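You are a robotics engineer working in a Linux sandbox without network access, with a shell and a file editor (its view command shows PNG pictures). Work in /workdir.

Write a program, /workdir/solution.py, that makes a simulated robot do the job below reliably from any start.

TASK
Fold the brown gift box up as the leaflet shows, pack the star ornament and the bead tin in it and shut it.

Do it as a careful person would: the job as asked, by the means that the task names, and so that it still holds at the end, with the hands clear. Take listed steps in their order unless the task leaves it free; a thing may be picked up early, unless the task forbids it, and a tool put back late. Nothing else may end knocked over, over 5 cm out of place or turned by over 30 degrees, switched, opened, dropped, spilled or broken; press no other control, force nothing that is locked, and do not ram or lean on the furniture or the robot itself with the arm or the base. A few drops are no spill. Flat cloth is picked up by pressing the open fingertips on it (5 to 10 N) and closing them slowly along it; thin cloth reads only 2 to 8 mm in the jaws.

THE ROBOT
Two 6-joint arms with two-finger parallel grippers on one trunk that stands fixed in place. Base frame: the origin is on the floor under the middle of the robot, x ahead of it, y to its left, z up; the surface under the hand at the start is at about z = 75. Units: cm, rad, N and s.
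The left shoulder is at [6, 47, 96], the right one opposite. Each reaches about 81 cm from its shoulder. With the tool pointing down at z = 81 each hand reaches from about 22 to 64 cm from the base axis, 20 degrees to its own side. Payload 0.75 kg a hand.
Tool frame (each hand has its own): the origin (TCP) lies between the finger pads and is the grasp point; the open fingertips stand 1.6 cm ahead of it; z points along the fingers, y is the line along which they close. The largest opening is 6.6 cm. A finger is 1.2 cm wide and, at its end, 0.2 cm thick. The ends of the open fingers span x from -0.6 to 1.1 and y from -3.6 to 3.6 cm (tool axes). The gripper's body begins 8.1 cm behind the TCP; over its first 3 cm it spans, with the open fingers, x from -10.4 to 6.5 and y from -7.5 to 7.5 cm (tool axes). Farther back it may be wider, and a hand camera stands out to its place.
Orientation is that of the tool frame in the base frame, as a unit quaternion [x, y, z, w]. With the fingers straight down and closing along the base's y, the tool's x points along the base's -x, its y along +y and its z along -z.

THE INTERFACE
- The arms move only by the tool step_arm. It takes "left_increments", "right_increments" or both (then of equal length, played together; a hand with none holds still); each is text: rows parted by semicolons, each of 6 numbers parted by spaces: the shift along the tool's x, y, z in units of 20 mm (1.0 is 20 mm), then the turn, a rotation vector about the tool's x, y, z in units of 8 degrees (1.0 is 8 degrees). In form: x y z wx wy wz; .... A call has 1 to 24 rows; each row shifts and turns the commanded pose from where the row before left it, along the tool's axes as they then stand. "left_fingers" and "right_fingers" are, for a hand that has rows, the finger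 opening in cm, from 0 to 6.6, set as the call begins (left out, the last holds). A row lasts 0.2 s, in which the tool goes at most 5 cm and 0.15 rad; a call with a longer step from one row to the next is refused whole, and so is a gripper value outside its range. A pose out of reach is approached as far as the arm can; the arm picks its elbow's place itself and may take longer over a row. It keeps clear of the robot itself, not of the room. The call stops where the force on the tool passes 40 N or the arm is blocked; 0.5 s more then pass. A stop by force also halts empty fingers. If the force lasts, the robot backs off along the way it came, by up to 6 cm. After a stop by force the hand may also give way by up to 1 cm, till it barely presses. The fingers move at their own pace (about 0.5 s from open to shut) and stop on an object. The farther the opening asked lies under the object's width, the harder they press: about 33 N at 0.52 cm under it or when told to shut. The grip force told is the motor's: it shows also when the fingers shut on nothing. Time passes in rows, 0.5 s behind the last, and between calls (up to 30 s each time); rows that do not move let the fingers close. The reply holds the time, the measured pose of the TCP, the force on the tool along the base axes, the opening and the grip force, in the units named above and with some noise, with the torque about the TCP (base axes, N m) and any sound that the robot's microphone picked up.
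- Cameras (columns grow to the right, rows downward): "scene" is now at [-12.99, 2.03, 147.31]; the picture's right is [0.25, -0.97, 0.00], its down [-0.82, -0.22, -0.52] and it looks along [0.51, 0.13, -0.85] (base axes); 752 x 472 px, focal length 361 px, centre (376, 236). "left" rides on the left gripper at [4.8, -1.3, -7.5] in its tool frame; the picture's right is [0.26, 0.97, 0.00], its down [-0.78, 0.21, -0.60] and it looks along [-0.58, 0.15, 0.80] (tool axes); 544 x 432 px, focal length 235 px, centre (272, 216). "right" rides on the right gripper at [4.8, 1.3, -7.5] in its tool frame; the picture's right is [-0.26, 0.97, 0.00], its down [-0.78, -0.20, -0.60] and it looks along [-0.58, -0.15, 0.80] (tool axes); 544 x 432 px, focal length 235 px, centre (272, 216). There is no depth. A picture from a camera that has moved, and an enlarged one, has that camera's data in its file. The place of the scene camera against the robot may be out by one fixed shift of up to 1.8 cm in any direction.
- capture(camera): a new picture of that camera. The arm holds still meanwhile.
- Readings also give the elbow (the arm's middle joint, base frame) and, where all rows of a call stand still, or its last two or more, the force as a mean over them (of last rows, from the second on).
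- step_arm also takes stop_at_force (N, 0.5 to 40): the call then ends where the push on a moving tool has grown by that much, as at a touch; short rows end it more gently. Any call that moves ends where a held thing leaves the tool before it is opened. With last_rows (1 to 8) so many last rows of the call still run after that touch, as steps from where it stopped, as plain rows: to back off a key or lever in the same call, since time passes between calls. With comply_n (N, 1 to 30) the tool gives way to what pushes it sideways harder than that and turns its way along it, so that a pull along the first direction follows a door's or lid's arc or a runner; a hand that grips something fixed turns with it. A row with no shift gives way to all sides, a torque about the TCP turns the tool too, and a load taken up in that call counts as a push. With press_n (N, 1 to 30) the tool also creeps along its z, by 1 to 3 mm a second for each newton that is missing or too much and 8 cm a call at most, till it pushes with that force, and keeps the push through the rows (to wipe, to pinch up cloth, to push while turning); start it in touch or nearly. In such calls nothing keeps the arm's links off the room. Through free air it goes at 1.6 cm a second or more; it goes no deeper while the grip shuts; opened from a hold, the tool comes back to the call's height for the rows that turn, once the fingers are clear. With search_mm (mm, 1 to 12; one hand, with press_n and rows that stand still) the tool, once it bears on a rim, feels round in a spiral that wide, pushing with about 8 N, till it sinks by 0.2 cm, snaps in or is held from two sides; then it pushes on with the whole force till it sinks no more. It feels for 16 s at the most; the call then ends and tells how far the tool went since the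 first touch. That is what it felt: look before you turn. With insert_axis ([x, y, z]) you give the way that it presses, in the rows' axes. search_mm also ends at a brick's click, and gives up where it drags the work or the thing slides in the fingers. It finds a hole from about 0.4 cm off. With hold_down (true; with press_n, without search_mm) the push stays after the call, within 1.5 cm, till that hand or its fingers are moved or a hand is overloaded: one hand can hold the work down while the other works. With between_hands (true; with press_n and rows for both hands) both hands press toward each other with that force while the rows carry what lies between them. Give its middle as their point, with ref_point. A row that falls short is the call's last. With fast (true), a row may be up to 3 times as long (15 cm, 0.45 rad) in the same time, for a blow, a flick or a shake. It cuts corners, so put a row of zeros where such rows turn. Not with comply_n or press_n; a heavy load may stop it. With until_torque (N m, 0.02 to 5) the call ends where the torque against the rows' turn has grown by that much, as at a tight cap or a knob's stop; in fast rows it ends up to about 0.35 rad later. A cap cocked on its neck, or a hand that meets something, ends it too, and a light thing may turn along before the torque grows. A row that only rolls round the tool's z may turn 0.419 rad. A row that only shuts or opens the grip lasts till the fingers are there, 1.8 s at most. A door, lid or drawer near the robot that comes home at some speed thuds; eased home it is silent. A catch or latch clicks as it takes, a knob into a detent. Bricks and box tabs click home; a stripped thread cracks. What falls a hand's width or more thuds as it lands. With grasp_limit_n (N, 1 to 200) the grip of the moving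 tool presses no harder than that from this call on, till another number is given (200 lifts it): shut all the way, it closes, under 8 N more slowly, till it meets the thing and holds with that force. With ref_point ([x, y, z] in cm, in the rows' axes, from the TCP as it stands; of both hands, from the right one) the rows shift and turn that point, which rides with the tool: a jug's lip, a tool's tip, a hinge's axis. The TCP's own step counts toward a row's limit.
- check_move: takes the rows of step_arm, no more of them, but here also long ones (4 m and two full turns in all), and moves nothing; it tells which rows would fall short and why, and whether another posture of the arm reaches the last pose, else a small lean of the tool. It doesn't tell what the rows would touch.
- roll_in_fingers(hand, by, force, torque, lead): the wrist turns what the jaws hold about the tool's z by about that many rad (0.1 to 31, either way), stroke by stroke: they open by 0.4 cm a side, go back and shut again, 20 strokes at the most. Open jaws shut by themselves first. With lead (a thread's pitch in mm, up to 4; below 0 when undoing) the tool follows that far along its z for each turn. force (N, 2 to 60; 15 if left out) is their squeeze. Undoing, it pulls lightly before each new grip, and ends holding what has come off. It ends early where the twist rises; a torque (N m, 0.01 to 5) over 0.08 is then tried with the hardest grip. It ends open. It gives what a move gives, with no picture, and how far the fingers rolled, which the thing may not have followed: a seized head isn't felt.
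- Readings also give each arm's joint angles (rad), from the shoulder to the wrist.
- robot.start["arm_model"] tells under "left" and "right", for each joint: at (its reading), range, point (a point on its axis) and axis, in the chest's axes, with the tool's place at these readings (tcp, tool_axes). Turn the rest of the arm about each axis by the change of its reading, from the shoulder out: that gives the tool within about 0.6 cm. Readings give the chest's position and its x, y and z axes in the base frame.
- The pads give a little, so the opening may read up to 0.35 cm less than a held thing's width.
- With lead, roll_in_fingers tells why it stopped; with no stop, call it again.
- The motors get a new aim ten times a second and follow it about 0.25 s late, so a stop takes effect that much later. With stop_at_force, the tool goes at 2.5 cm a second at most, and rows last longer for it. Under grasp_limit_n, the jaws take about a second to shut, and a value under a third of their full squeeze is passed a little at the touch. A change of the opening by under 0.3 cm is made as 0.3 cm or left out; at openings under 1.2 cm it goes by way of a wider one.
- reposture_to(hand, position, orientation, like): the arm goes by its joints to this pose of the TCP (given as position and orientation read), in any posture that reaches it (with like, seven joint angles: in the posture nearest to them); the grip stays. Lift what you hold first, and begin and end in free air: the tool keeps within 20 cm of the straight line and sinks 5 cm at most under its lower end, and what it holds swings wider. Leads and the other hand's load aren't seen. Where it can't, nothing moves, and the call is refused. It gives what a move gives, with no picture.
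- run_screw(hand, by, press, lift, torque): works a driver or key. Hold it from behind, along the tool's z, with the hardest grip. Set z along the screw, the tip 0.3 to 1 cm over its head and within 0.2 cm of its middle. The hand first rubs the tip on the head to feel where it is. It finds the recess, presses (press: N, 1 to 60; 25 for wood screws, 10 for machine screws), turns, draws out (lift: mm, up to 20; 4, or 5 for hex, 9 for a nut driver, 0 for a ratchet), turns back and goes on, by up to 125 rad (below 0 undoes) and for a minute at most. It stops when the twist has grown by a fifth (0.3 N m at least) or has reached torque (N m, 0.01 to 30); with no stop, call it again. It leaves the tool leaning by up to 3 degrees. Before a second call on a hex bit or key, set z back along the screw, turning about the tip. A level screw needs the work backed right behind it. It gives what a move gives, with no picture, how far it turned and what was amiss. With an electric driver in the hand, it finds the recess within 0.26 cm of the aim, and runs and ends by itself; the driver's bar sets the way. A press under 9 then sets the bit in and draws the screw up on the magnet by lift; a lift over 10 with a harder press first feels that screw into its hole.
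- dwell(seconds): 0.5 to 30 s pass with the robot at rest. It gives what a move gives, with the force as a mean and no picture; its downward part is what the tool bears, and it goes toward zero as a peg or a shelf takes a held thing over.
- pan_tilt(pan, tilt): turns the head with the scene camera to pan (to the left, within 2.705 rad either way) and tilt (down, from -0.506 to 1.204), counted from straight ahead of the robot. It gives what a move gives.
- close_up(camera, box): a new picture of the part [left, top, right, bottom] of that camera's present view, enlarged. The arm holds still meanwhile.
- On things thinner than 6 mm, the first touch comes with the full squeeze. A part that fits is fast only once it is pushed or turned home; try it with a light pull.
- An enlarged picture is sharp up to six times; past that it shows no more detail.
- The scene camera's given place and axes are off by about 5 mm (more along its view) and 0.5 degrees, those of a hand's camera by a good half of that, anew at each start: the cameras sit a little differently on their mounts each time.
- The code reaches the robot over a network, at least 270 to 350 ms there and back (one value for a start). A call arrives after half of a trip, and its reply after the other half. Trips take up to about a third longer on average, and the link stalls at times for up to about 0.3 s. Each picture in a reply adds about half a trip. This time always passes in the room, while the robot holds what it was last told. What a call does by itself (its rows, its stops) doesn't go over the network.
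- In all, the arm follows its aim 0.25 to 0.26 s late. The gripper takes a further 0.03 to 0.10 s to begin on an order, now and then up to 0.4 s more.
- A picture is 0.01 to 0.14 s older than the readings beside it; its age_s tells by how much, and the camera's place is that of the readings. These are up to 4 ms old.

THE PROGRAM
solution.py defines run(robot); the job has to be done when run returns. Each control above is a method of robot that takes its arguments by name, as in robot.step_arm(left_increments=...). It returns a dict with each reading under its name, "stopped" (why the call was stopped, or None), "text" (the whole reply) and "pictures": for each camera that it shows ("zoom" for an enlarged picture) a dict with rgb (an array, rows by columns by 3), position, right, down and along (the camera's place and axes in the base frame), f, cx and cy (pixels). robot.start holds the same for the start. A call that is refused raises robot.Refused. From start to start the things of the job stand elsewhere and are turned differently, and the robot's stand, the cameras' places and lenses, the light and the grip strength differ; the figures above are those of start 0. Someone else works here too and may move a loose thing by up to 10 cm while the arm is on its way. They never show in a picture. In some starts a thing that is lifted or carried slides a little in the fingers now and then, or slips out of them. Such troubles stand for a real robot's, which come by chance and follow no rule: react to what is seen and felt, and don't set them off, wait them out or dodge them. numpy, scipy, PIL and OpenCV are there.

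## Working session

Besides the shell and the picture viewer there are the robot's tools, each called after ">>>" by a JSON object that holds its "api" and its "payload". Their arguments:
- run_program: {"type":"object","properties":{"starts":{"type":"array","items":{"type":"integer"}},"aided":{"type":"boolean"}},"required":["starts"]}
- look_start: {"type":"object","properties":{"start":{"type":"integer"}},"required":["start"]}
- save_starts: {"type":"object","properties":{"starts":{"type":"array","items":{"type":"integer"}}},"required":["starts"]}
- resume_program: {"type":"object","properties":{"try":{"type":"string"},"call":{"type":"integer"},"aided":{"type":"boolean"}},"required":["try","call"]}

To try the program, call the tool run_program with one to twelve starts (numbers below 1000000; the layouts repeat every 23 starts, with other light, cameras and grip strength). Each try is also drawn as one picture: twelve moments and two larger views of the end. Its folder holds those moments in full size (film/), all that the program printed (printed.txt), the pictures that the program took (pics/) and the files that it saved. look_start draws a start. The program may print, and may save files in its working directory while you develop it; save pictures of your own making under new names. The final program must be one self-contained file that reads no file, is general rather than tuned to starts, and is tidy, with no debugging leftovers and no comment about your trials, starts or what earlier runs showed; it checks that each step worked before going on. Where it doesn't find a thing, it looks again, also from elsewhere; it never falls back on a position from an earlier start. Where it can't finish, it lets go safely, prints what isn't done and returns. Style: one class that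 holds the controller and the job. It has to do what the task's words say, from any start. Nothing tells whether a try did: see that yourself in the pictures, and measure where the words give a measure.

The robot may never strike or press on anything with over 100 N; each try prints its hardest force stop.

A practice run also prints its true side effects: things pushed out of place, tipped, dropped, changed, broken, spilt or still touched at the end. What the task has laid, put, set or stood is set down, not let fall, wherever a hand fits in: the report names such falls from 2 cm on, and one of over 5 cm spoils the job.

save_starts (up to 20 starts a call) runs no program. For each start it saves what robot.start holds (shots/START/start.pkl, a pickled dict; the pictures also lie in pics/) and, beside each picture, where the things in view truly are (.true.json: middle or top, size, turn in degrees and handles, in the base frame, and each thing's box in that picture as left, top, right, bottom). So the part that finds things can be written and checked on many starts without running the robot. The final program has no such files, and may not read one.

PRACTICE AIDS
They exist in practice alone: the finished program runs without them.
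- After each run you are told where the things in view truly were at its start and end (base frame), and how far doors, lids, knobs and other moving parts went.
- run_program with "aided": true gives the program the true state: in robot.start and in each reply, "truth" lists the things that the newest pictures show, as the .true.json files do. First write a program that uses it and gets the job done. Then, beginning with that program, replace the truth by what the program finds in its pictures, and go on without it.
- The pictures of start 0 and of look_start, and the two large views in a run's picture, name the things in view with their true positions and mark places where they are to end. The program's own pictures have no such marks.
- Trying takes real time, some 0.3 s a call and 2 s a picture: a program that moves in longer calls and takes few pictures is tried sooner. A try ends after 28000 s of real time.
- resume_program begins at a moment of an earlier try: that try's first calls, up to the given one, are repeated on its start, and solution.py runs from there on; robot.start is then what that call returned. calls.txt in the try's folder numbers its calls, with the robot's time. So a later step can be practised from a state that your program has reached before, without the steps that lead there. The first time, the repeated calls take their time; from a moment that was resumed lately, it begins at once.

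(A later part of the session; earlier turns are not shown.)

```bash
cd /workdir; cat src/f_job.py
```

```text
    # ------------------------------------------------------------------------ what the steps have in common

    def locked(self):
        return self.angle('front') > 80 and self.angle('top', 'inner') > 145

    def attempt(self, aim, action, *arguments):
        try:
            action(*arguments)
        except RuntimeError as trouble:
            print(f'Trying to {aim}: {trouble}.')
            return False
        return True

    def let_go(self):
        for hand in self.engaged[::-1]:
            self.attempt('let go', self.withdraw, hand)

    def clear_away(self):
        for hand in HANDS * 2:
            self.attempt('clear away', self.park, hand)

    def review(self):
        """Let go, the hand that came last first, and look at the box from where the hands are and from above."""
        self.let_go()
        views = [self.snap(hand) for hand in HANDS if not self.parked(hand)]
        self.clear_away()
        view, stayed = self.look_down()
        self.refit([view] + views * stayed, searching=True)

    def insist(self, goal, lack, step, tries):
        """Do a step till the pictures show that nothing is lacking; each try earns a little leniency."""
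        for tried in range(tries):
            if lack() <= 1.5 * min(tried, 3):
                return True
            if not self.attempt(goal, step) and self.chosen:
                self.stages[self.chosen[0]].used[self.chosen[1]] += 1
            self.review()
        return lack() <= 4.5

    def reach(self, way, tip, jaws, searching=False):
        """Bring a hand to where its work begins, and make sure that the box is still where it was."""
        self.withdraw(way.hand)
        self.arms[way.hand].flip = way.flip
        tool = self.tool_for(way.hand, tip)
        centres, radii = (part[:-2 * len(FINGER)] for part in arm_balls(way.hand, tool, jaws))
        if clearance(centres, radii, self.obstacles + [TABLE]) < -.7:
            raise RuntimeError(f'there is no room for the {way.hand} hand')
        self.travel(way.hand, tool, jaws)
        views = [self.snap(way.hand)]
        if not self.engaged:
            view, stayed = self.look_down()
            if not stayed:
                raise RuntimeError('the box has moved')
            views.append(view)
        self.refit(views, searching)
        return views[0]

    def take(self, way, grip, jaws=2.5, depth=2.1, thickness=(.1, .6)):
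        """Clasp a panel; `grip` gives the tip frame by the estimate as it then stands."""
        self.reach(way, back_off(grip(), depth + 2.5), jaws)
        self.settle(way.hand, back_off(grip(), depth + .7))
        self.go(way.hand, grip(), pace=1.5)
        self.seize(way.hand, *thickness)

    def hold_front(self, way):
        self.take(way, lambda: front_grip(way), depth=3.6, thickness=(.55, 1.3))

    def bear_on(self, way, spot, force):
        self.reach(way, back_off(spot, 5), 0)
        self.settle(way.hand, above(spot, .8))
        self.go(way.hand, spot, (spot, down(force)), pace=1.2)

    def overbend(self, hand, name, grip, top, rest):
        """Card springs back, so take a crease well past its place, let it set there and ease it back."""
        start = self.angle(name)
        self.expect({name: rest})
        self.go(hand, *[grip(angle) for angle in np.linspace(start, top, 12)])
        self.pause(5)
        self.go(hand, *[grip(angle) for angle in np.linspace(top, rest + 2, 7)])

    # ------------------------------------------------------------------------ the steps

    def look_round(self):
        """Find the mat and the flat box, and learn from it how each arm's readings err."""
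        for hand in HANDS:
            self.travel(hand, PARKED[hand], WIDE)
        for pan, tilt in ((-.15, .95), (-.45, .9), (.2, .9), (0, .7)):
            self.call('pan_tilt', pan=pan, tilt=tilt)
            if self.survey():
                self.state[PLACE] = (*self.mat.mean(0), 0)
                if self.sight_box(self.head, (*np.ptp(self.mat, axis=0) / 2 - 8, 180)) > .5:
                    break
        else:
            raise RuntimeError('the flat box is not to be seen')
        self.refit(self.look_down()[:1])
        self.survey()
        for hand in HANDS:
            view = self.overlook(hand, self.state[PLACE][:2])
            for spans in ((6, 6, 12), (1.5, 1.5, 4)):
                self.sight_box(view, spans)
            self.refit([view])
            self.park(hand)
        self.plan()

    def overlook(self, hand, spot):
        """A picture of a spot on the table, taken by a hand from well above."""
        heading = np.degrees(np.arctan2(*(SHOULDER[hand][:2] - spot)[::-1]))
        poses = (shift(*spot, MAT_HEIGHT) @ rz(heading) @ shift(back, 0, 19) @ ry(back - 10) @ rz(180) @ DOWN
                 for back in range(10, 40, 4))
        self.travel(hand, next((pose for pose in poses if self.solve(hand, pose)[1] > 3), PARKED[hand]), WIDE)
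        return self.snap(hand)

    def pinch(self, name, angle, way):
        """Break a crease of the flat card: one finger bears on this side of it, the other prises the edge up."""
        hand, rise, span = way.hand, LENGTHS[name] * sin(angle), LENGTHS[name] * cos(angle)
        jaws, press = span + 1, down(15 if angle > 6 else 20)

        def pivot(height, roll=-2.2, opening=jaws):
            return astride(name, way, -.5, height, roll, -opening / 2)

        self.reach(way, pivot(rise + 3), WIDE)
        self.settle(hand, pivot(rise + 1.1), jaws=jaws)
        self.go(hand, pivot(.3), (pivot(.3), press), pace=.5)
        self.expect({name: .5 * angle + 20})
        rolls = np.r_[np.linspace(-2.2, 2, 9), np.linspace(3, 22, 9), np.linspace(25.6, 40, 5)]
        self.go(hand, *[(pivot(.3 + .004 * max(roll, 0), roll, jaws - .55), press) for roll in rolls],
                jaws=0, grasp_limit_n=8 if angle < 2.5 else 11)
        self.pause(2.5)
        jaws = min(WIDE, max(jaws, self.opening(hand) + .7))
        self.go(hand, pivot(.6, 40, jaws), pivot(1.5, 32, jaws), pivot(4, 0, jaws), jaws=jaws, free=True)
        self.engaged.remove(hand)

    def gather(self, name, way):
        """Shut the jaws round a side that is partly up, so that it rises between them."""
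        self.reach(way, astride(name, way, 2, 6), WIDE)
        hand, angle, length = way.hand, self.angle(name), LENGTHS[name]
        rise, span = length * sin(angle), length * cos(angle)
        foot = astride(name, way, -.4, .3, 0, -span / 2 - .55)
        self.settle(hand, above(foot, rise + .5), jaws=span + 1.1)
        self.go(hand, foot, (foot, down(6)), pace=.7)
        self.expect({name: 50})
        self.arms[hand].gripping = True
        self.go(hand, (astride(name, way, -.2, .3, 0, -span / 2), down(6)), jaws=0, grasp_limit_n=10, wait=3)
        self.go(hand, *[astride(name, way, (length - rise / sin(a) / 2) * cos(a), .25 + .9 * (length * sin(a) - rise))
                        for a in np.linspace(angle, 90, 9)], jaws=0, grasp_limit_n=20, pace=.5, wait=2)
        self.seize(hand)

    def fold_side(self, name):
        angle, bending = self.angle(name), self.stages['bend', name]
        if angle < 22:
            return self.pinch(name, angle, *self.begin(('pinch', name)))
        if angle < 62:
            way, = self.begin(('pinch', name), bending.table.min(0))
            self.survey()
            self.gather(name, way)
            out = self.tip(way.hand, measured=True)[2, 3] - CARD / 2
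            self.haul(way.hand, bending.table[(slice(None), *way.index)] + bending.later)
        else:
            (way,), out = self.begin(('bend', name)), 3.
            self.take(way, lambda: side_grip(name, way, self.angle(name)))
        self.expect({name: 80})
        self.go(way.hand, *[side_grip(name, way, angle, out) for angle in np.linspace(90, 130, 6)],
                (side_grip(name, way, SIDE_BEND, out), down(16)))
        self.pause(5)
        self.go(way.hand, *[side_grip(name, way, angle, out) for angle in np.linspace(130, 82, 7)])
        self.haul(way.hand, bending.later)

    def fold_ear(self, name):
        side = PANELS[name].parent
        if self.locked():
            way, holder = self.begin(('ear again', name))
            self.hold_front(holder)
        else:
            way, holder = self.begin(('ear', name))
            self.bear_on(holder, finger_on(holder, CARD), 8)
        self.take(way, lambda: ear_grip(name, way, self.angle(name), self.angle(side)))
        upright = max(86, self.angle(side))
        self.overbend(way.hand, name, lambda angle: ear_grip(name, way, angle, upright), EAR_BEND, 86)

    def loosen_inner(self):
        self.pinch('inner', self.angle(*ROLLED), *self.begin(('pinch', 'inner')))

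    def curl_front(self):
        """Curl the inner wall over, then raise the front wall by it while the other hand keeps the base down."""
        raising = self.stages['raise', ]
        way, = self.begin(('curl',), raising.table.min(0))
        self.survey()
        self.take(way, lambda: inner_grip(way, [self.angle(name) for name in ROLLED]), 2.2, 1.9)
        self.expect(dict(top=15, inner=58))
        self.go(way.hand, *[inner_grip(way, angles) for angles in CURL[:3]], pace=1)
        self.haul(way.hand, raising.table[(slice(None), *way.index)] + raising.later, .1)
        self.go(way.hand, *[(inner_grip(way, angles), down(3)) for angles in CURL[3:]], pace=1)
        self.expect(dict(zip(ROLLED, CURL[-1])))
        _, holder = self.choose(('raise',), held=way)[0]
        self.bear_on(holder, finger_on(holder, CARD), 12)
        self.expect(dict(front=26, top=3, inner=52))
        self.go(way.hand, *[(inner_grip(way, angles), 5 * face(angles[0])) for angles in RAISE], pace=1)
        self.pause(3.5)
        self.go(way.hand, inner_grip(way, (24, 10, 46)), pace=1)
        self.withdraw(way.hand)

    def push_front(self):
        """Push the front wall upright from below, so that its crease sets further."""
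        way, holder = self.begin(('push',))
        self.bear_on(holder, finger_on(holder, CARD), 12)
        self.reach(way, above(front_push(way, max(self.angle('front') - 8, 9), 8.9), 3), 0)
        start = self.angle('front')
        under = max(start - 8, 9)
        self.settle(way.hand, front_push(way, under, 7.9), front_push(way, under, 5.9))
        self.expect(dict(front=49))
        self.go(way.hand, front_push(way, under), *[(front_push(way, angle), force * face(angle)) for angle, force
                                                    in zip(np.linspace(start, 86, 8), (1, 4, 5, 5, 5, 5, 5, 5))], pace=1)
        self.pause(4)
        self.go(way.hand, (front_push(way, 70), 3 * face(70)), front_push(way, 55), front_push(way, 40), front_push(way, 40, 7.9))

    def stand_sides(self, way):
        """Hold both sides upright: the jaws bear on the back ears' sloping corners and squeeze them together."""
        self.reach(way, above(over_ears(way, self.shape()), 4), WIDE)
        corners, lean = over_ears(way, self.shape()), 92 - self.angle('left side', 'right side') / 2
        self.settle(way.hand, above(corners, .8))
        self.go(way.hand, corners, (corners, down(14)), pace=.4, wait=1)
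        drift = 0
        for sink in 4.6 * np.radians(np.linspace(0, lean, int(max(lean, 0) / 3) + 2)[1:]):
            drift += .7 * (self.tip(way.hand, measured=True) - corners)[1, 3]
            self.go(way.hand, (shift(0, -drift, -sink) @ corners, down(14)), jaws=WIDE - 2 * sink, wait=2, grasp_limit_n=7)
        self.expect({'left side': 90, 'right side': 90})

    def roll_front(self):
        """Roll the inner wall over the ears, squeeze it against the front wall and press its tabs home."""
        way, clamp, presser = self.begin(('roll',))
        self.stand_sides(clamp)
        self.reach(way, shift(0, 2.5, .5) @ rolling(way, *ROLL[0]), ROLL[0][4])
        self.settle(way.hand, shift(y=1.2) @ rolling(way, *ROLL[0]))
        self.expect(dict(zip(ROLLED, ROLL[-1])))
        self.arms[way.hand].gripping = True
        for step in ROLL:
            *_, jaws, inward, downward = step
            self.go(way.hand, (rolling(way, *step), (0, -inward, -downward)), jaws=jaws, pace=1, swing=4, wait=3, grasp_limit_n=200)
        self.seize(way.hand, .55, 1.7)
        spot = finger_on(presser, 5.8)
        self.reach(presser, above(spot, 2.5), 0)
        self.expect(dict.fromkeys(ROLLED, 90))
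        self.clicks = 0
        for aside in (0, -.35, .35):
            aim = shift(y=aside) @ spot
            self.settle(presser.hand, above(aim, .7))
            self.go(presser.hand, aim, (above(aim, -.4), down(15)), wait=1)
            self.go(way.hand, (self.tip(way.hand) if aside else above(self.tip(way.hand), -.3), down(6)), jaws=0, grasp_limit_n=11, wait=4)
            for force in (22, 30, 35):
                self.go(presser.hand, (above(aim, -.4), down(force)), wait=4)
                if self.clicks and force > 22:
                    return self.grip(way.hand, 2.5, 7)
            self.grip(way.hand, 0)
            self.go(presser.hand, aim, above(aim, 1.2))
        raise RuntimeError('the tabs have not clicked')

    def fold_front(self):
        if self.angle('front') < 16:
            self.curl_front()
        elif self.angle('front') < 42:
            self.push_front()
        else:
            self.roll_front()

    def fold_back(self):
        """One hand tips the box so that the other can take the flap, and by it raises the back wall and creases the lid."""
        way, holder = self.begin(('back',))
        hand, first = way.hand, lowering(*(self.angle(name) for name in ('back', 'lid', 'flap')))
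        self.hold_front(holder)
        grip = self.tip(holder.hand)
        self.arms[hand].flip = way.flip
        self.travel(hand, self.tool_for(hand, back_off(flap_grip(way, *first[0]), 7)), 6.4)
        self.expect(dict(back=41, lid=12, flap=0))
        try:
            self.go(holder.hand, *[tilted(tilt) @ grip for tilt in np.linspace(0, first[0][0], 6)], swing=4)
            self.settle(hand, back_off(flap_grip(way, *first[0]), 3.7))
            self.go(hand, flap_grip(way, *first[0]), pace=1.5)
            self.seize(hand)
            self.go_together({hand: [flap_grip(way, *angles) for angles in first],
                              holder.hand: [tilted(angles[0]) @ grip for angles in first]}, 9, 20)
        except RuntimeError:
            self.withdraw(hand)
            self.go(holder.hand, grip, swing=3)
            raise
        for path in (ERECT, CREASE_LID[:-1]):
            self.go(hand, *[flap_grip(way, *angles) for angles in path], pace=2.5)
            self.pause(4)
        self.go(hand, flap_grip(way, *CREASE_LID[-1]), pace=2.5)

    def fold_wing(self, name):
        way, holder = self.begin(('wing', name))
        self.hold_front(holder)
        self.take(way, lambda: wing_grip(name, way, self.shape(), self.angle(name)), 3, 1.6)
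        self.expect(dict(flap=-10))
        self.overbend(way.hand, name, lambda angle: wing_grip(name, way, self.shape(), angle), WING_BEND, 90)

    def fold_flap(self):
        way, holder = self.begin(('flap',))
        self.hold_front(holder)
        self.take(way, lambda: flap_grip(way, 0, *(self.angle(name) for name in ('back', 'lid', 'flap'))), 3, 2.4)
        ahead = [angles for angles in FOLD_FLAP if angles[3] > self.angle('flap') + 8]
        self.expect(dict(back=41, lid=13, flap=65))
        for path, pull, seconds in ((ahead, 5, 4), (LIFT_LID, 3, 2.5)):
            self.go(way.hand, *[(flap_grip(way, *angles), pull * face(90 - sum(angles[1:3]))) for angles in path], pace=2)
            self.pause(seconds)
        self.go(way.hand, flap_grip(way, 0, 44, 12, 68), pace=2)

    def seek(self, name):
        """Look for a thing all over the mat: from the head, then in the box and round it with the hands."""
        self.survey()
        middle, spans = (*self.mat.mean(0), 0), np.ptp(self.mat, axis=0) / 2 + 4
        found = self.find_thing(name, self.snap('scene', grid(*(self.mat.T + (-5, 5)), [MAT_HEIGHT])), middle, spans)
        for hand, aside in (('left', 0), ('left', 20), ('right', -20)):
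            if found is None:
                found = self.find_thing(name, self.overlook(hand, self.state[PLACE][:2] + (0, aside)), middle, spans)
                self.park(hand)
        if found is None:
            raise RuntimeError('it is not to be seen')
        self.things[name] = found
        return lying(found.place, found.height)

    def packed(self, name):
        found = self.things.get(name)
        return found is not None and np.abs(apply(inverse(self.box()), [(*found.place[:2], 0)])[0, :2]).max() < 6

    def pack(self, name):
        thing, pose = THINGS[name], self.seek(name)
        if self.packed(name):
            return
        fixed = self.obstacles[len(self.clutter):]
        effort = [self.strain(hand, self.state[None, PLACE], fetching(thing, inverse(self.box()) @ pose), fixed).min() for hand in HANDS]
        self.begin(('seat', name), np.array(effort)[:, None])
        fetch = fetching(thing, inverse(self.box()) @ pose, self.shape())
        costs = np.vstack([self.strain(hand, self.state[None, PLACE], fetch, fixed) for hand in HANDS])
        way = way_of(fetch, *np.unravel_index(costs.argmin(), costs.shape))
        hand, found = way.hand, self.things[name]

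        def grip():
            return inverse(self.box()) @ lying(found.place, found.height) @ thing_grip(thing, way)

        view = self.reach(way, back_off(grip(), 7), WIDE)
        for _ in range(2):
            before, found = found, self.find_thing(name, view, found.place, (11, 11))
            if found is None or np.linalg.norm((found.place - before.place)[:2]) > 2.5:
                raise RuntimeError('it has moved')
            self.settle(hand, above(grip(), 2.6))
            view = self.snap(hand)
        self.go(hand, grip(), pace=1.2)
        self.seize(hand, *thing.width, force=14)
        self.go(hand, above(grip(), 2.5), pace=1.5)
        self.seize(hand, *thing.width, force=14)
        self.go(hand, above(grip(), 6.2), seated(thing, way, 6.3), pace=2)
        self.settle(hand, seated(thing, way, 1.2))
        self.go(hand, seated(thing, way), (seated(thing, way), down(4)), pace=.6)
        self.grip(hand, self.opening(hand) + .9)
        self.go(hand, above(self.tip(hand), 6), free=True)
        self.engaged.remove(hand)
        self.arms[hand].gripping = self.arms[hand].holding = False
        seat = place_of(self.box() @ shift(thing.seat, -.2))
        self.things[name] = self.find_thing(name, self.snap(hand), seat, (4, 4))

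    def steady_front(self, way):
        """Press the front wall's tabs fully home once more, then bear on it from where the lid will not come."""
        self.bear_on(way, top_press(way), 32)
        self.pause(1.5)
        self.go(way.hand, top_press(way), above(top_press(way), 1.5))
        self.settle(way.hand, above(front_press(way), 1.5), above(front_press(way), .8))
        self.go(way.hand, front_press(way), (front_press(way), down(16)), pace=1.2)

    def tuck_flap(self, way, pusher, push):
        """One finger curls the flap in while the other draws the lid down after it; the pushing hand backs them."""
        self.reach(way, tucking(way, 'flap', 56, self.angle('flap'), 2.3, gap=3), TUCK_JAWS, searching=True)
        lid, flap = self.angle('lid'), self.angle('flap')
        self.expect(dict(back=45, lid=24, flap=75))
        if lid < 45:
            raise RuntimeError('a wing has caught on a side')
        self.settle(way.hand, tucking(way, 'flap', lid, flap, 2.3, gap=1))
        path = [(lid, angle, 2.3) for angle in np.linspace(flap, TUCK_BEND, 3)]
        path += [(angle, TUCK_BEND, (TUCK_JAWS * sin(angle + TUCK_SLOPE) - .19) / sin(TUCK_BEND))
                 for angle in (62, 68, 73, 77, 80) if angle > lid]
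        for step in path:
            force = tuck_force(*step, flap) + down(2 * (step[0] > lid))
            self.go_together({way.hand: [(tucking(way, 'flap', *step), force)],
                              pusher.hand: [(push[0], push[1] - (0, .8 * force[1], 0))]}, pace=.5)
        self.go_together({way.hand: [(tucking(way, 'lid', 80, 0, 12.94, 60), down(2)), (tucking(way, 'lid', 81, 0, 12.94, 75), down(3))],
                          pusher.hand: [push]}, swing=3)
        self.press_lid(way)

    def press_lid(self, way):
        """Nothing stops the lid when it is level, so it is pushed just that far."""
        self.unsure.update(back=45, lid=24, flap=75)
        self.expect(dict(back=90, lid=89, flap=90))
        level = tucking(way, 'lid', 90, 0, 12.94, 75)
        for force in (1.5, 4, 7):
            self.go(way.hand, (level, down(force)), pace=.5, wait=6)
            if (self.tip(way.hand, measured=True) - level)[2, 3] < .1:
                break

    def shut(self):
        """Push the back wall upright and the lid over till the wings have entered, then tuck the flap in."""
        way, presser, tucker = self.begin(('shut',))
        if self.angle('back', 'lid') > 165:
            self.reach(tucker, tucking(tucker, 'lid', 72, 0, 12.94, 75), TUCK_JAWS)
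            self.settle(tucker.hand, tucking(tucker, 'lid', self.angle('lid') - 2, 0, 12.94, 75))
            return self.press_lid(tucker)
        self.steady_front(presser)

        def first():
            return self.angle('back'), self.angle('lid'), 11.5, max(17, self.angle('back', 'lid') - 32), 0

        self.reach(way, back_off(lid_push(way, *first(), gap=1.2), 2.5), SWING_JAWS)
        self.settle(way.hand, lid_push(way, *first(), gap=.8))
        path = [first()] + [step for step in SWING if step[0] + step[1] > self.angle('back', 'lid') + 8]
        self.expect(dict(back=90, lid=55))
        steps = [(lid_push(way, *step), step[4] * face(-step[0] - step[1]) + down(step[4] / 4)) for step in path]
        try:
            self.go(way.hand, *steps, pace=.6)
            push = steps[-1][0], steps[-1][1] - (0, 1.5, 0)
            self.go(way.hand, push)
            self.go(presser.hand, front_press(presser), shift(0, 3.7, 3) @ front_press(presser))
            self.engaged.remove(presser.hand)
            self.tuck_flap(tucker, way, push)
        finally:
            self.withdraw(tucker.hand)
            back = [lid_push(way, *step, gap=.6) for step in path[::-1]]
            self.go(way.hand, *[tip for tip in back if tip[1, 3] < self.tip(way.hand)[1, 3]], pace=1.2)

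    # ------------------------------------------------------------------------ the job

    def goals(self):
        """The job in the leaflet's order: each goal with what it lacks, the step toward it and the tries it may take."""
        def crease(name, way, least, step, tries=4):
            return f'fold the {name} {way}', lambda: least - self.angle(name), partial(step, name), tries

        def thing(name):
            return f'pack the {name}', lambda: BARRED * (not self.packed(name)), partial(self.pack, name), 7

        return [*(crease(f'{side} side', 'up', 77, self.fold_side, 9) for side in SIDES),
                *(crease(f'{side} back ear', 'in', 82, self.fold_ear) for side in SIDES),
                ('loosen the inner wall', lambda: 25 - self.angle(*ROLLED), self.loosen_inner, 7),
                *(crease(f'{side} front ear', 'in', 82, self.fold_ear) for side in SIDES),
                ('fold the front up and roll it in', lambda: BARRED * (not self.locked()), self.fold_front, 9),
                *(crease(f'{side} back ear', 'clear of the back', 84, self.fold_ear) for side in SIDES),
                ('fold the back up', lambda: 33 - self.angle('back'), self.fold_back, 4),
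                *(crease(f'{side} wing', 'in', 89, self.fold_wing) for side in SIDES),
                ('fold the flap in', lambda: max(58 - self.angle('flap'), 46 - self.angle('back', 'lid')), self.fold_flap, 4),
                *map(thing, THINGS),
                ('shut the lid', lambda: 176 - self.angle('back', 'lid'), self.shut, 5)]

    def run(self):
        goals = self.goals()
        try:
            self.look_round()
            while goals and self.insist(*goals[0]):
                del goals[0]
        except RuntimeError as trouble:
            print(f'Stopped: {trouble}.')
        self.let_go()
        self.clear_away()
        print('Not done: ' + '; '.join(goal[0] for goal in goals) if goals else 'The box is folded, packed and shut.')


def run(robot):
    GiftBoxJob(robot).run()
```

```bash
cd /workdir; cat devrun.py; cat tools/t7.py; cat tools/vis.py; cat tools/build.py; ls runs | tail -8; nproc
```

```text
"""Development wrapper: logs, checkpoints, and (aided) repairs the estimate from the truth."""
import sys,os,pickle,time,copy,traceback; sys.path.insert(0,'/workdir')
from final import *
np.set_printoptions(precision=1,suppress=True,linewidth=220)
TN={'front':'front wall','top':'wall top','inner':'inner wall','back':'back wall','flap':'lid flap','right wing':'right lid wing','left wing':'left lid wing'}
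SHORT=dict(zip(NAMES,'base front top inner back lid flap Rs Rf Rb Rw Ls Lf Lb Lw'.split()))
def parse(truths):
    T={}
    for t in truths:
        for k in t or (): T[k['name']]=k
    ang={n:T['brown gift box '+TN.get(n,n)]['now'] for n in NAMES[1:] if 'brown gift box '+TN.get(n,n) in T}
    b=T.get('brown gift box'); place=None
    if b: place=np.array([*b['centre'][:2],b['yaw']%360-180])
    return Record(angles=ang,place=place,tilt=b and b.get('tilt'),things={n:T[n] for n in THINGS if n in T},raw=T)
class Dev(GiftBoxJob):
    REPAIR=True; STOP=None; DETAIL=(); LOUD=False
    def __init__(s,robot):
        super().__init__(robot); s.calls=0; s.nfit=0; s.t0=time.time(); s.known={}; s.step=''; s.last_truth=robot.start.get('truth')
    def say(s,*a,quiet=False):
        for f in [open('log.txt','a')]+[sys.stdout]*(not quiet and s.LOUD): print('[%d %.0fs]'%(s.calls,s.reply['time_s']),*a,flush=True,file=f)
    def hands(s): return ' '.join('%s op %.2f tip %s miss %s F %s'%(h[0],s.opening(h),np.array2string(s.tip(h,True)[:3,3],precision=2),(s.tip(h,True)-s.tip(h))[:3,3],np.round(s.box()[:3,:3].T@s.reply[h+'_ft_force']).astype(int)) for h in s.engaged)
    def attempt(s,aim,action,*a):
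        def f():
            try: action(*a)
            except RuntimeError as e: s.say('TROUBLE',aim,e,'@',[l.name for l in traceback.extract_tb(e.__traceback__)][2:],quiet=True); raise
        return super().attempt(aim,f)
    def call(s,control,**a):
        s.calls+=1; r=super().call(control,**a)
        if r.get('pictures'): s.last_pic=next(iter(r['pictures'].values())); s.last_truth=r.get('truth')
        extra=[l for l in r['text'].split('\n') if l and not l.startswith(('time_s','left_','right_','chest','head pan','left joints','right joints','stops so far'))]
        if extra and control in('step_arm','dwell'): s.say('TEXT',' | '.join(extra)[:110])
        return r
    def snap(s,camera,around=None):
        v=super().snap(camera,around); v.raw=s.last_pic; v.truth=s.last_truth; return v
    def allowed(s,*a):
        s.calls+=1; ok=super().allowed(*a)
        if not ok: s.say('route refused')
        return ok
    def pause(s,seconds):
        super().pause(seconds); s.peek('held')
    def peek(s,tag,force=False):
        if not(force or any(d in s.step for d in s.DETAIL)): return
        h=s.engaged[-1] if s.engaged else 'left'; v=s.snap(h); T=parse([v.truth]); s.npeek=getattr(s,'npeek',0)+1
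        cv2.imwrite('p%03d.png'%s.npeek,v.raw['rgb'][...,::-1])
        s.say('peek',s.npeek,tag,T.place,T.tilt,' '.join('%s=%.0f'%(SHORT[n],a) for n,a in T.angles.items() if abs(a-s.known.get(n,0))>1.5),'|',s.hands(),quiet=True)
        s.known.update({n:a for n,a in T.angles.items() if abs(a-s.known.get(n,0))>1.5})
    def send(s,*a,**o):
        super().send(*a,**o)
        if s.engaged and not s.free:
            if any(d+'!' in s.DETAIL for d in s.step.split()): s.peek('go',True)
            else: s.say('  move',s.hands(),quiet=True)
    free=False
    def play(s,rows,jaws,free=False,**o):
        s.free=free
        try: super().play(rows,jaws,free,**o)
        finally: s.free=False
    def settle(s,*a,**k):
        d,s.DETAIL=s.DETAIL,()
        try: super().settle(*a,**k)
        finally: s.DETAIL=d
    def refit(s,views,searching=False):
        released=searching
        s.nfit+=1; T=parse([v.truth for v in sorted(views,key=lambda v:v.camera)])
        rec=dict(state=s.state.copy(),spread=s.spread.copy(),unsure=dict(s.unsure),mat=s.mat,clutter=s.clutter,mount={h:s.arms[h].mount for h in HANDS},engaged=list(s.engaged),
                 views=[dict(camera=v.camera,joints=getattr(v,'joints',None),truth=v.truth,pic={k:(cv2.imencode('.png',x)[1] if k=='rgb' else x) for k,x in v.raw.items()}) for v in views],step=s.step,known=dict(s.known),released=released)
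        t=time.time(); super().refit(views,released); t=time.time()-t; note=''
        if T.place is not None or T.angles:
            s.known.update(T.angles); err={n:s.angle(n)-x for n,x in T.angles.items()}; perr=s.state[PLACE]-T.place if T.place is not None else np.zeros(3)
            bad={n:e for n,e in err.items() if abs(e)>2.5 and n!='top' and not(n=='inner' and abs(e+err.get('top',0))<3)}
            note='true %s perr %s %s | '%(T.place,perr,'TILT%s'%T.tilt if T.tilt else '')+' '.join('%s=%.0f(%+.0f)'%(SHORT[n],T.angles[n],err[n]) for n in T.angles if n in rec['unsure'] or n in bad)
            if s.REPAIR and released and (max(map(abs,bad.values()),default=0)>5 or np.abs(perr/(.7,.7,2)).max()>1):
                note+=' REPAIRED'; s.state,s.spread=rec['state'].copy(),rec['spread'].copy()
                if T.place is not None: s.state[PLACE]=T.place
                s.state[ANGLES]=[s.known.get(n,s.angle(n)) for n in NAMES[1:]]
                s.spread[:17]=0; s.spread[:,:17]=0; s.doubt(slice(0,17),[.05]*3+[.3]*14)
                s.spread=inverse(s.fit(views,np.ones(len(NAMES),bool),(.8,.5,.35,.25,.18,.14)))
        else: note='est %s '%s.state[PLACE]+' '.join('%s=%.0f'%(SHORT[n],s.angle(n)) for n in NAMES if n in rec['unsure'])
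        rec['after']=s.state.copy(); pickle.dump(rec,open('fit%03d.pkl'%s.nfit,'wb'))
        s.say('fit',s.nfit,''.join(v.camera[0] for v in views),'%.0fs'%t,note)
    def begin(s,key,extra=0.):
        ways=super().begin(key,extra); s.step=' '.join(key)
        s.say('BEGIN',s.step,s.state[PLACE],'cost %.1f'%s.choose(key,extra)[1],[' '.join('%s'%v if k=='hand' else '%g'%v for k,v in vars(w).items() if k!='index') for w in ways]); return ways
    def haul(s,hand,*a):
        p=s.state[PLACE].copy(); super().haul(hand,*a); s.say('haul',hand,p,'->',s.state[PLACE])
    def find_thing(s,name,view,*a):
        f=super().find_thing(name,view,*a); T=parse([view.truth]).things.get(name); s.nthing=getattr(s,'nthing',0)+1
        cv2.imwrite('t%02d.png'%s.nthing,view.raw['rgb'][...,::-1])
        s.say('thing',s.nthing,name,view.camera,f and (f.place,f.height,round(float(f.score),2)),T and (T['centre'],T['yaw'],T['tilt'])); return f
    def checkpoint(s):
        st={k:v for k,v in s.__dict__.items() if k not in('robot','stages','reply','last_pic','head','places')}
        st['head']=Record(camera='scene',pose=s.head.pose,focus=s.head.focus,centre=s.head.centre,size=s.head.size)
        st['reply']={k:v for k,v in s.reply.items() if k!='pictures'}; st['goal']=s.goal_index
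        pickle.dump(st,open('ck%d.pkl'%s.calls,'wb'))
    def insist(s,goal,lack,step,tries):
        s.goal_index=[g[0] for g in s.goals()].index(goal)
        if s.goal_index<getattr(s,'first_goal',0): return True
        if s.STOP and s.STOP in goal: return False
        def logged():
            s.checkpoint(); s.say('GOAL',goal,'lack %.0f'%lack(),'real %.0f'%(time.time()-s.t0)); step()
        return super().insist(goal,lack,logged,min(tries,getattr(s,'TRIES',99)))
    def look_round(s):
        if not getattr(s,'resume',None): return super().look_round()
        st=pickle.load(open(s.resume,'rb')); s.first_goal=st.pop('goal'); st.pop('t0'); [st.pop(k,None) for k in list(st) if k.isupper() or k in('resume','first_goal')]; s.__dict__.update(st); s.unsure={}
        for a in s.arms.values(): a.__dict__.setdefault('holding',False)
        s.plan()
def launch(robot,**o):
    d=Dev(robot); d.__dict__.update(o)
    try: d.run()
    except Exception: traceback.print_exc(file=sys.stdout)
    d.LOUD=True; d.say('END real %.0f'%(time.time()-d.t0))
"""replay a released fit including the sighting, from the previous fit's place: t7.py RUN fitno..."""
from vis import *
for n in sys.argv[2:]:
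    path=glob.glob('/workdir/runs/%s_*/fit%03d.pkl'%(sys.argv[1],int(n)))[0]; r,views,T=load(path)
    J.state[PLACE]=pickle.load(open(path[:-7]+'%03d.pkl'%(int(n)-1),'rb'))['after'][PLACE]; t=time.time()
    sc=J.sight_box(views[0],(13,13,30)); print(J.state[PLACE]-T.place,sc); J.refit(views,True); print(n,show(T,r),'%.1fs'%(time.time()-t))
"""Offline replay of saved fits. usage: vis.py run fitno... (draws overlay) | import"""
import sys,glob; sys.path.insert(0,'/workdir')
from devrun import *
START=pickle.load(open('/workdir/shots/0/start.pkl','rb'))
J=GiftBoxJob(Record(start=START))
def load(path):
    r=pickle.load(open(path,'rb')); J.state=r['state'].copy(); J.spread=r['spread'].copy(); J.mat=r['mat']; J.clutter=r['clutter']
    J.unsure=dict(r['unsure']) if isinstance(r['unsure'],dict) else None
    if J.unsure is None:
        n=int(path[-7:-4]); prev=path[:-7]+'%03d.pkl'%(n-1)
        old=pickle.load(open(prev,'rb'))['after'] if os.path.exists(prev) else r['state']
        J.unsure={k:old[3+NAMES.index(k)-1] for k in r['unsure']}
    for h in HANDS: J.arms[h].mount=r['mount'][h]
    views=[]
    for v in r['views']:
        p=dict(v['pic']); p['rgb']=cv2.imdecode(p['rgb'],1); w=develop(v['camera'],p); w.joints=v['joints']; w.rgb=p['rgb']; views.append(w)
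    T=parse([v['truth'] for v in sorted(r['views'],key=lambda v:v['camera'])]); return r,views,T
def draw(view,reach=.14,shape=None):
    k=float(os.environ.get('K',1)); im=cv2.resize(view.rgb[...,::-1],None,fx=k,fy=k,interpolation=cv2.INTER_CUBIC)
    f=J.edges(view,shape or J.shape(),np.ones(len(NAMES),bool),reach)
    a=(J.pixels(view,f.points)+.5)*k-.5; b=(J.pixels(view,f.points+f.across*f.offset[:,None])+.5)*k-.5
    for p,q,s in zip(a,b,f.strength):
        cv2.circle(im,tuple(np.rint(p*8).astype(int)),12,(255,0,0) if s>.2 else (0,0,255),-1,cv2.LINE_AA,3)
        if s>.2: cv2.circle(im,tuple(np.rint(q*8).astype(int)),8,(0,255,255),-1,cv2.LINE_AA,3)
    return im
def errs(T,names=None):
    e={n:J.angle(n)-x for n,x in T.angles.items()}
    if 'top' in e and 'inner' in e: e['inner']+=e.pop('top')
    return e
def show(T,r):
    e=errs(T); return '%s '%(J.state[PLACE]-T.place if T.place is not None else '')+' '.join('%s=%.0f(%+.0f)'%(SHORT[n],T.angles[n],x) for n,x in e.items() if n in r['unsure'] or abs(x)>2.5)
if __name__=='__main__':
    ims=[]
    for n in sys.argv[2:]:
        r,views,T=load(glob.glob('/workdir/runs/%s_*/fit%03d.pkl'%(sys.argv[1],int(n)))[0]); t=time.time(); J.refit(views,r.get('released',True)); print(n,show(T,r),'%.1fs'%(time.time()-t)); ims+=[draw(v) for v in views if v.camera[0] in os.environ.get('C','slr')]
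    W=max(i.shape[1] for i in ims); H=max(i.shape[0] for i in ims); ims=[np.pad(i,((0,H-i.shape[0]),(0,W-i.shape[1]),(0,0))) for i in ims]; ims+=[ims[0]*0]*(len(ims)%2*(len(ims)>1))
    cv2.imwrite('/workdir/m.png',np.vstack([np.hstack(ims[k:k+2]) for k in range(0,len(ims),2)]))
import glob
order=['a_geometry','b2_pictures','b_stages','c_control','d_vision','e_planner','f_job']
import os
open('/workdir/final.py','w').write(''.join(open(f'/workdir/src/{n}.py').read() for n in order if os.path.exists(f'/workdir/src/{n}.py')))
066_start0
067_start0
068_start0
069_start0
070_start2
070_start3
070_start5
070_start8
2
```

```bash
cd /workdir; cat runs/070_start2/log.txt | cut -c1-260 | head -120
```

```text
[5 10s] fit 1 s 0s true [ 44.9 -12.9  10. ] perr [ 0.7 -0.7 -0.6]  | 
[8 17s] fit 2 l 0s true [ 44.9 -12.9  10. ] perr [ 0.3 -0.1 -0.2]  | 
[11 27s] fit 3 r 0s true [ 44.9 -12.9  10. ] perr [-0.4  0.3 -0.8]  | 
[12 31s] GOAL fold the right side up lack 77 real 88
[12 31s] BEGIN pinch right side [ 44.5 -12.6   9.2] cost 0.4 ['right -3 0 0']
[15 66s] fit 4 rs 0s true [ 44.9 -12.9  10. ] perr [ 0.1  0.6 -0.6]  | 
[17 70s]   move r op 6.10 tip [-10.17  -2.93   0.88] miss [ 0.   0.1 -0.1] F [ 1  1 -2]
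[18 72s]   move r op 6.07 tip [-10.31  -3.03   0.04] miss [-0.1 -0.  -0.1] F [ 4  3 15]
[19 78s]   move r op 0.00 tip [-9.97 -3.49 -0.09] miss [-0.7 -0.5 -2.3] F [-6 -2  1]
[24 89s] fit 5 sr 0s true [ 45.6 -12.5   9. ] perr [-0.1  0.5  0.1]  | Rs=1(+0)
[24 89s] GOAL fold the right side up lack 76 real 109
[24 89s] BEGIN pinch right side [ 45.5 -12.    9.1] cost 0.5 ['right -3 0 0']
[27 95s] fit 6 rs 0s true [ 45.6 -12.5   9. ] perr [-0.2  0.4  0.1]  | 
[29 99s]   move r op 6.29 tip [-10.55  -3.05  -0.17] miss [-0.3 -0.  -0.4] F [-1 -1 16]
[30 105s]   move r op 0.67 tip [-9.45 -3.49  0.02] miss [-0.2 -0.5 -2.2] F [0 0 3]
[35 117s] fit 7 sr 0s true [ 46.3 -11.8   9. ] perr [-0.2  0.3 -0.3]  | Rs=0(-1)
[35 117s] GOAL fold the right side up lack 78 real 122
[35 117s] BEGIN pinch right side [ 46.1 -11.5   8.7] cost 0.7 ['right -6 0 0']
[38 123s] fit 8 rs 0s true [ 46.3 -11.8   9. ] perr [-0.2  0.3 -0.2]  | 
[40 127s]   move r op 6.29 tip [-10.3   -5.82   0.8 ] miss [-0.1  0.2 -0.1] F [0 1 1]
[41 128s]   move r op 6.29 tip [-10.26  -6.1    0.8 ] miss [-0.  -0.1 -0.1] F [-3 -2  1]
[42 129s]   move r op 6.29 tip [-10.12  -6.03   0.86] miss [ 0.1 -0.  -0. ] F [-4 -2  1]
[43 131s]   move r op 6.29 tip [-10.2   -6.1   -0.08] miss [ 0.  -0.1 -0.3] F [ 1  1 18]
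[44 137s]   move r op 1.81 tip [-9.27 -6.46  0.57] miss [ 0.  -0.5 -1.7] F [-1 -1  8]
[48 149s] TEXT the right upper arm leant on something, up to 13 N
[50 149s] fit 9 s 0s true [ 32.4 -50.6 -89. ] perr [11.4 43.3 93.7] TILT47 | back=33(-34) lid=-79(+80) Rs=0(+55) Rw=-1(+3)
[50 149s] GOAL fold the right side up lack 21 real 139
[50 149s] BEGIN pinch right side [43.8 -7.3  4.7] cost 1.3 ['right -6 0 0']
[52 155s] TEXT the right upper arm leant on something, up to 5 N | heard: thud
[55 155s] TROUBLE fold the right side up the box has moved @ ['fold_side', 'gather', 'reach']
[59 162s] fit 10 s 0s true [ 47.3 -47.4 -64. ] perr [-4.4 31.8 92.8] TILT16 | back=12(-13) lid=-34(+35) Rs=0(+55)
[59 162s] GOAL fold the right side up lack 21 real 149
[59 162s] BEGIN pinch right side [ 42.9 -15.6  28.8] cost 0.2 ['right 0 0 0']
[64 170s] TROUBLE fold the right side up the box has moved @ ['fold_side', 'gather', 'reach']
[68 177s] fit 11 s 0s true [ 47.3 -47.4 -64. ] perr [-13.   29.1 111.6] TILT16 | back=12(-13) lid=-34(+35) Rs=0(+55)
[68 177s] GOAL fold the right side up lack 22 real 159
[68 177s] BEGIN pinch right side [ 34.3 -18.3  47.6] cost 1.4 ['right -6 0 180']
[72 183s] fit 12 rs 0s true [ 47.4 -47.4 -64. ] perr [-12.   29.  110.1] TILT16 | back=12(-13) lid=-34(+35) Rs=0(+55)
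[74 187s]   move r op 3.92 tip [-9.34 -5.9   4.98] miss [-0.1  0.1 -0. ] F [ 4  0 -2]
[75 190s]   move r op 3.92 tip [-9.19 -5.91  0.31] miss [0.1 0.1 0. ] F [1 0 1]
[76 192s]   move r op 1.52 tip [-9.46 -5.82  0.04] miss [-0.5  0.2 -0.3] F [-2  0  1]
[77 195s]   move r op 0.04 tip [-7.66 -5.94  0.99] miss [-0.   0.1 -0.1] F [-3  1  1]
[78 196s]   move r op 0.04 tip [-7.63 -5.93  0.99] miss [ 0.   0.1 -0.1] F [-3  1  1]
[78 196s] TROUBLE fold the right side up the right jaws hold 0.0 cm @ ['fold_side', 'gather', 'seize']
[82 203s] fit 13 sr 0s true [ 47.4 -47.3 -63. ] perr [-12.5  29.7 109. ] TILT16 | back=13(-14) lid=-34(+36) Rs=0(+92)
[82 203s] GOAL fold the left side up lack 78 real 174
[87 211s] TROUBLE fold the left side up the box has moved @ ['fold_side', 'begin', 'begin', 'move_box', 'take', 'reach']
[91 218s] fit 14 s 0s true [ 47.4 -47.3 -63. ] perr [-12.5  29.7 109. ] TILT16 | back=13(-14) lid=-34(+36) Rs=0(+93)
[91 218s] GOAL fold the left side up lack 78 real 187
[96 226s] TROUBLE fold the left side up the box has moved @ ['fold_side', 'begin', 'begin', 'move_box', 'take', 'reach']
[101 233s] fit 15 s 0s true [ 47.4 -47.3 -63. ] perr [-13.3   9.7 135.7] TILT16 | back=13(-13) lid=-34(+35) Rs=0(+94)
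[101 233s] GOAL fold the left side up lack 78 real 201
[101 233s] BEGIN pinch left side [ 34.1 -37.6  72.7] cost 0.4 ['right 0 7.5 0']
[105 239s] TROUBLE fold the left side up the box has moved @ ['fold_side', 'pinch', 'reach']
[109 246s] fit 16 s 0s true [ 47.5 -47.3 -63. ] perr [-13.2   9.3 136.8] TILT16 | back=13(-14) lid=-34(+34) Rs=0(+93)
[109 246s] GOAL fold the left side up lack 78 real 210
[109 246s] BEGIN pinch left side [ 34.3 -38.   73.8] cost 0.5 ['right 3 0 0']
[113 251s] TROUBLE fold the left side up the box has moved @ ['fold_side', 'pinch', 'reach']
[117 258s] fit 17 s 0s true [ 47.5 -47.3 -63. ] perr [-13.3   9.1 137.2] TILT16 | back=13(-13) lid=-34(+34) Rs=0(+94) Lw=-0(-3)
[117 258s] GOAL fold the left side up lack 78 real 219
[117 258s] BEGIN pinch left side [ 34.2 -38.2  74.2] cost 0.6 ['right 6 0 0']
[121 263s] TROUBLE fold the left side up the box has moved @ ['fold_side', 'pinch', 'reach']
[125 270s] fit 18 s 0s true [ 47.5 -47.3 -63. ] perr [-13.6   7.4 141.5] TILT16 | back=13(-13) lid=-34(+34) Rs=0(+94) Lw=-0(-3)
[125 270s] GOAL fold the left side up lack 78 real 228
[125 270s] BEGIN pinch left side [ 33.9 -39.9  78.5] cost 0.4 ['right 0 0 0']
[129 275s] TROUBLE fold the left side up the box has moved @ ['fold_side', 'pinch', 'reach']
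[132 281s] fit 19 sr 0s true [ 47.5 -47.3 -63. ] perr [-13.2   9.6 137.9] TILT16 | back=13(-13) lid=-34(+34) Rs=0(+94)
[132 281s] GOAL fold the left side up lack 78 real 236
[132 281s] BEGIN pinch left side [ 34.3 -37.7  74.9] cost 0.6 ['right 3 7.5 0']
[136 286s] TROUBLE fold the left side up the box has moved @ ['fold_side', 'pinch', 'reach']
[140 293s] fit 20 s 0s true [ 47.5 -47.3 -63. ] perr [-13.1   6.5 144.6] TILT16 | back=13(-13) lid=-34(+33) Rs=0(+95)
[140 293s] GOAL fold the left side up lack 78 real 245
[140 293s] BEGIN pinch left side [ 34.4 -40.8  81.6] cost 0.8 ['right -3 7.5 0']
[144 298s] TROUBLE fold the left side up the box has moved @ ['fold_side', 'pinch', 'reach']
[148 304s] fit 21 s 0s true [ 47.6 -47.3 -63. ] perr [-12.7   9.5 137.5] TILT16 | back=13(-14) lid=-34(+32) Rs=0(+95)
[148 304s] GOAL fold the left side up lack 78 real 253
[148 304s] BEGIN pinch left side [ 34.9 -37.8  74.5] cost 0.7 ['right 0 15 0']
[152 309s] TROUBLE fold the left side up the box has moved @ ['fold_side', 'pinch', 'reach']
[156 315s] fit 22 s 0s true [ 47.6 -47.2 -63. ] perr [-13.4  10.5 134.7] TILT16 | back=13(-14) lid=-34(+32) Rs=0(+95)
[156 315s] END real 262
```

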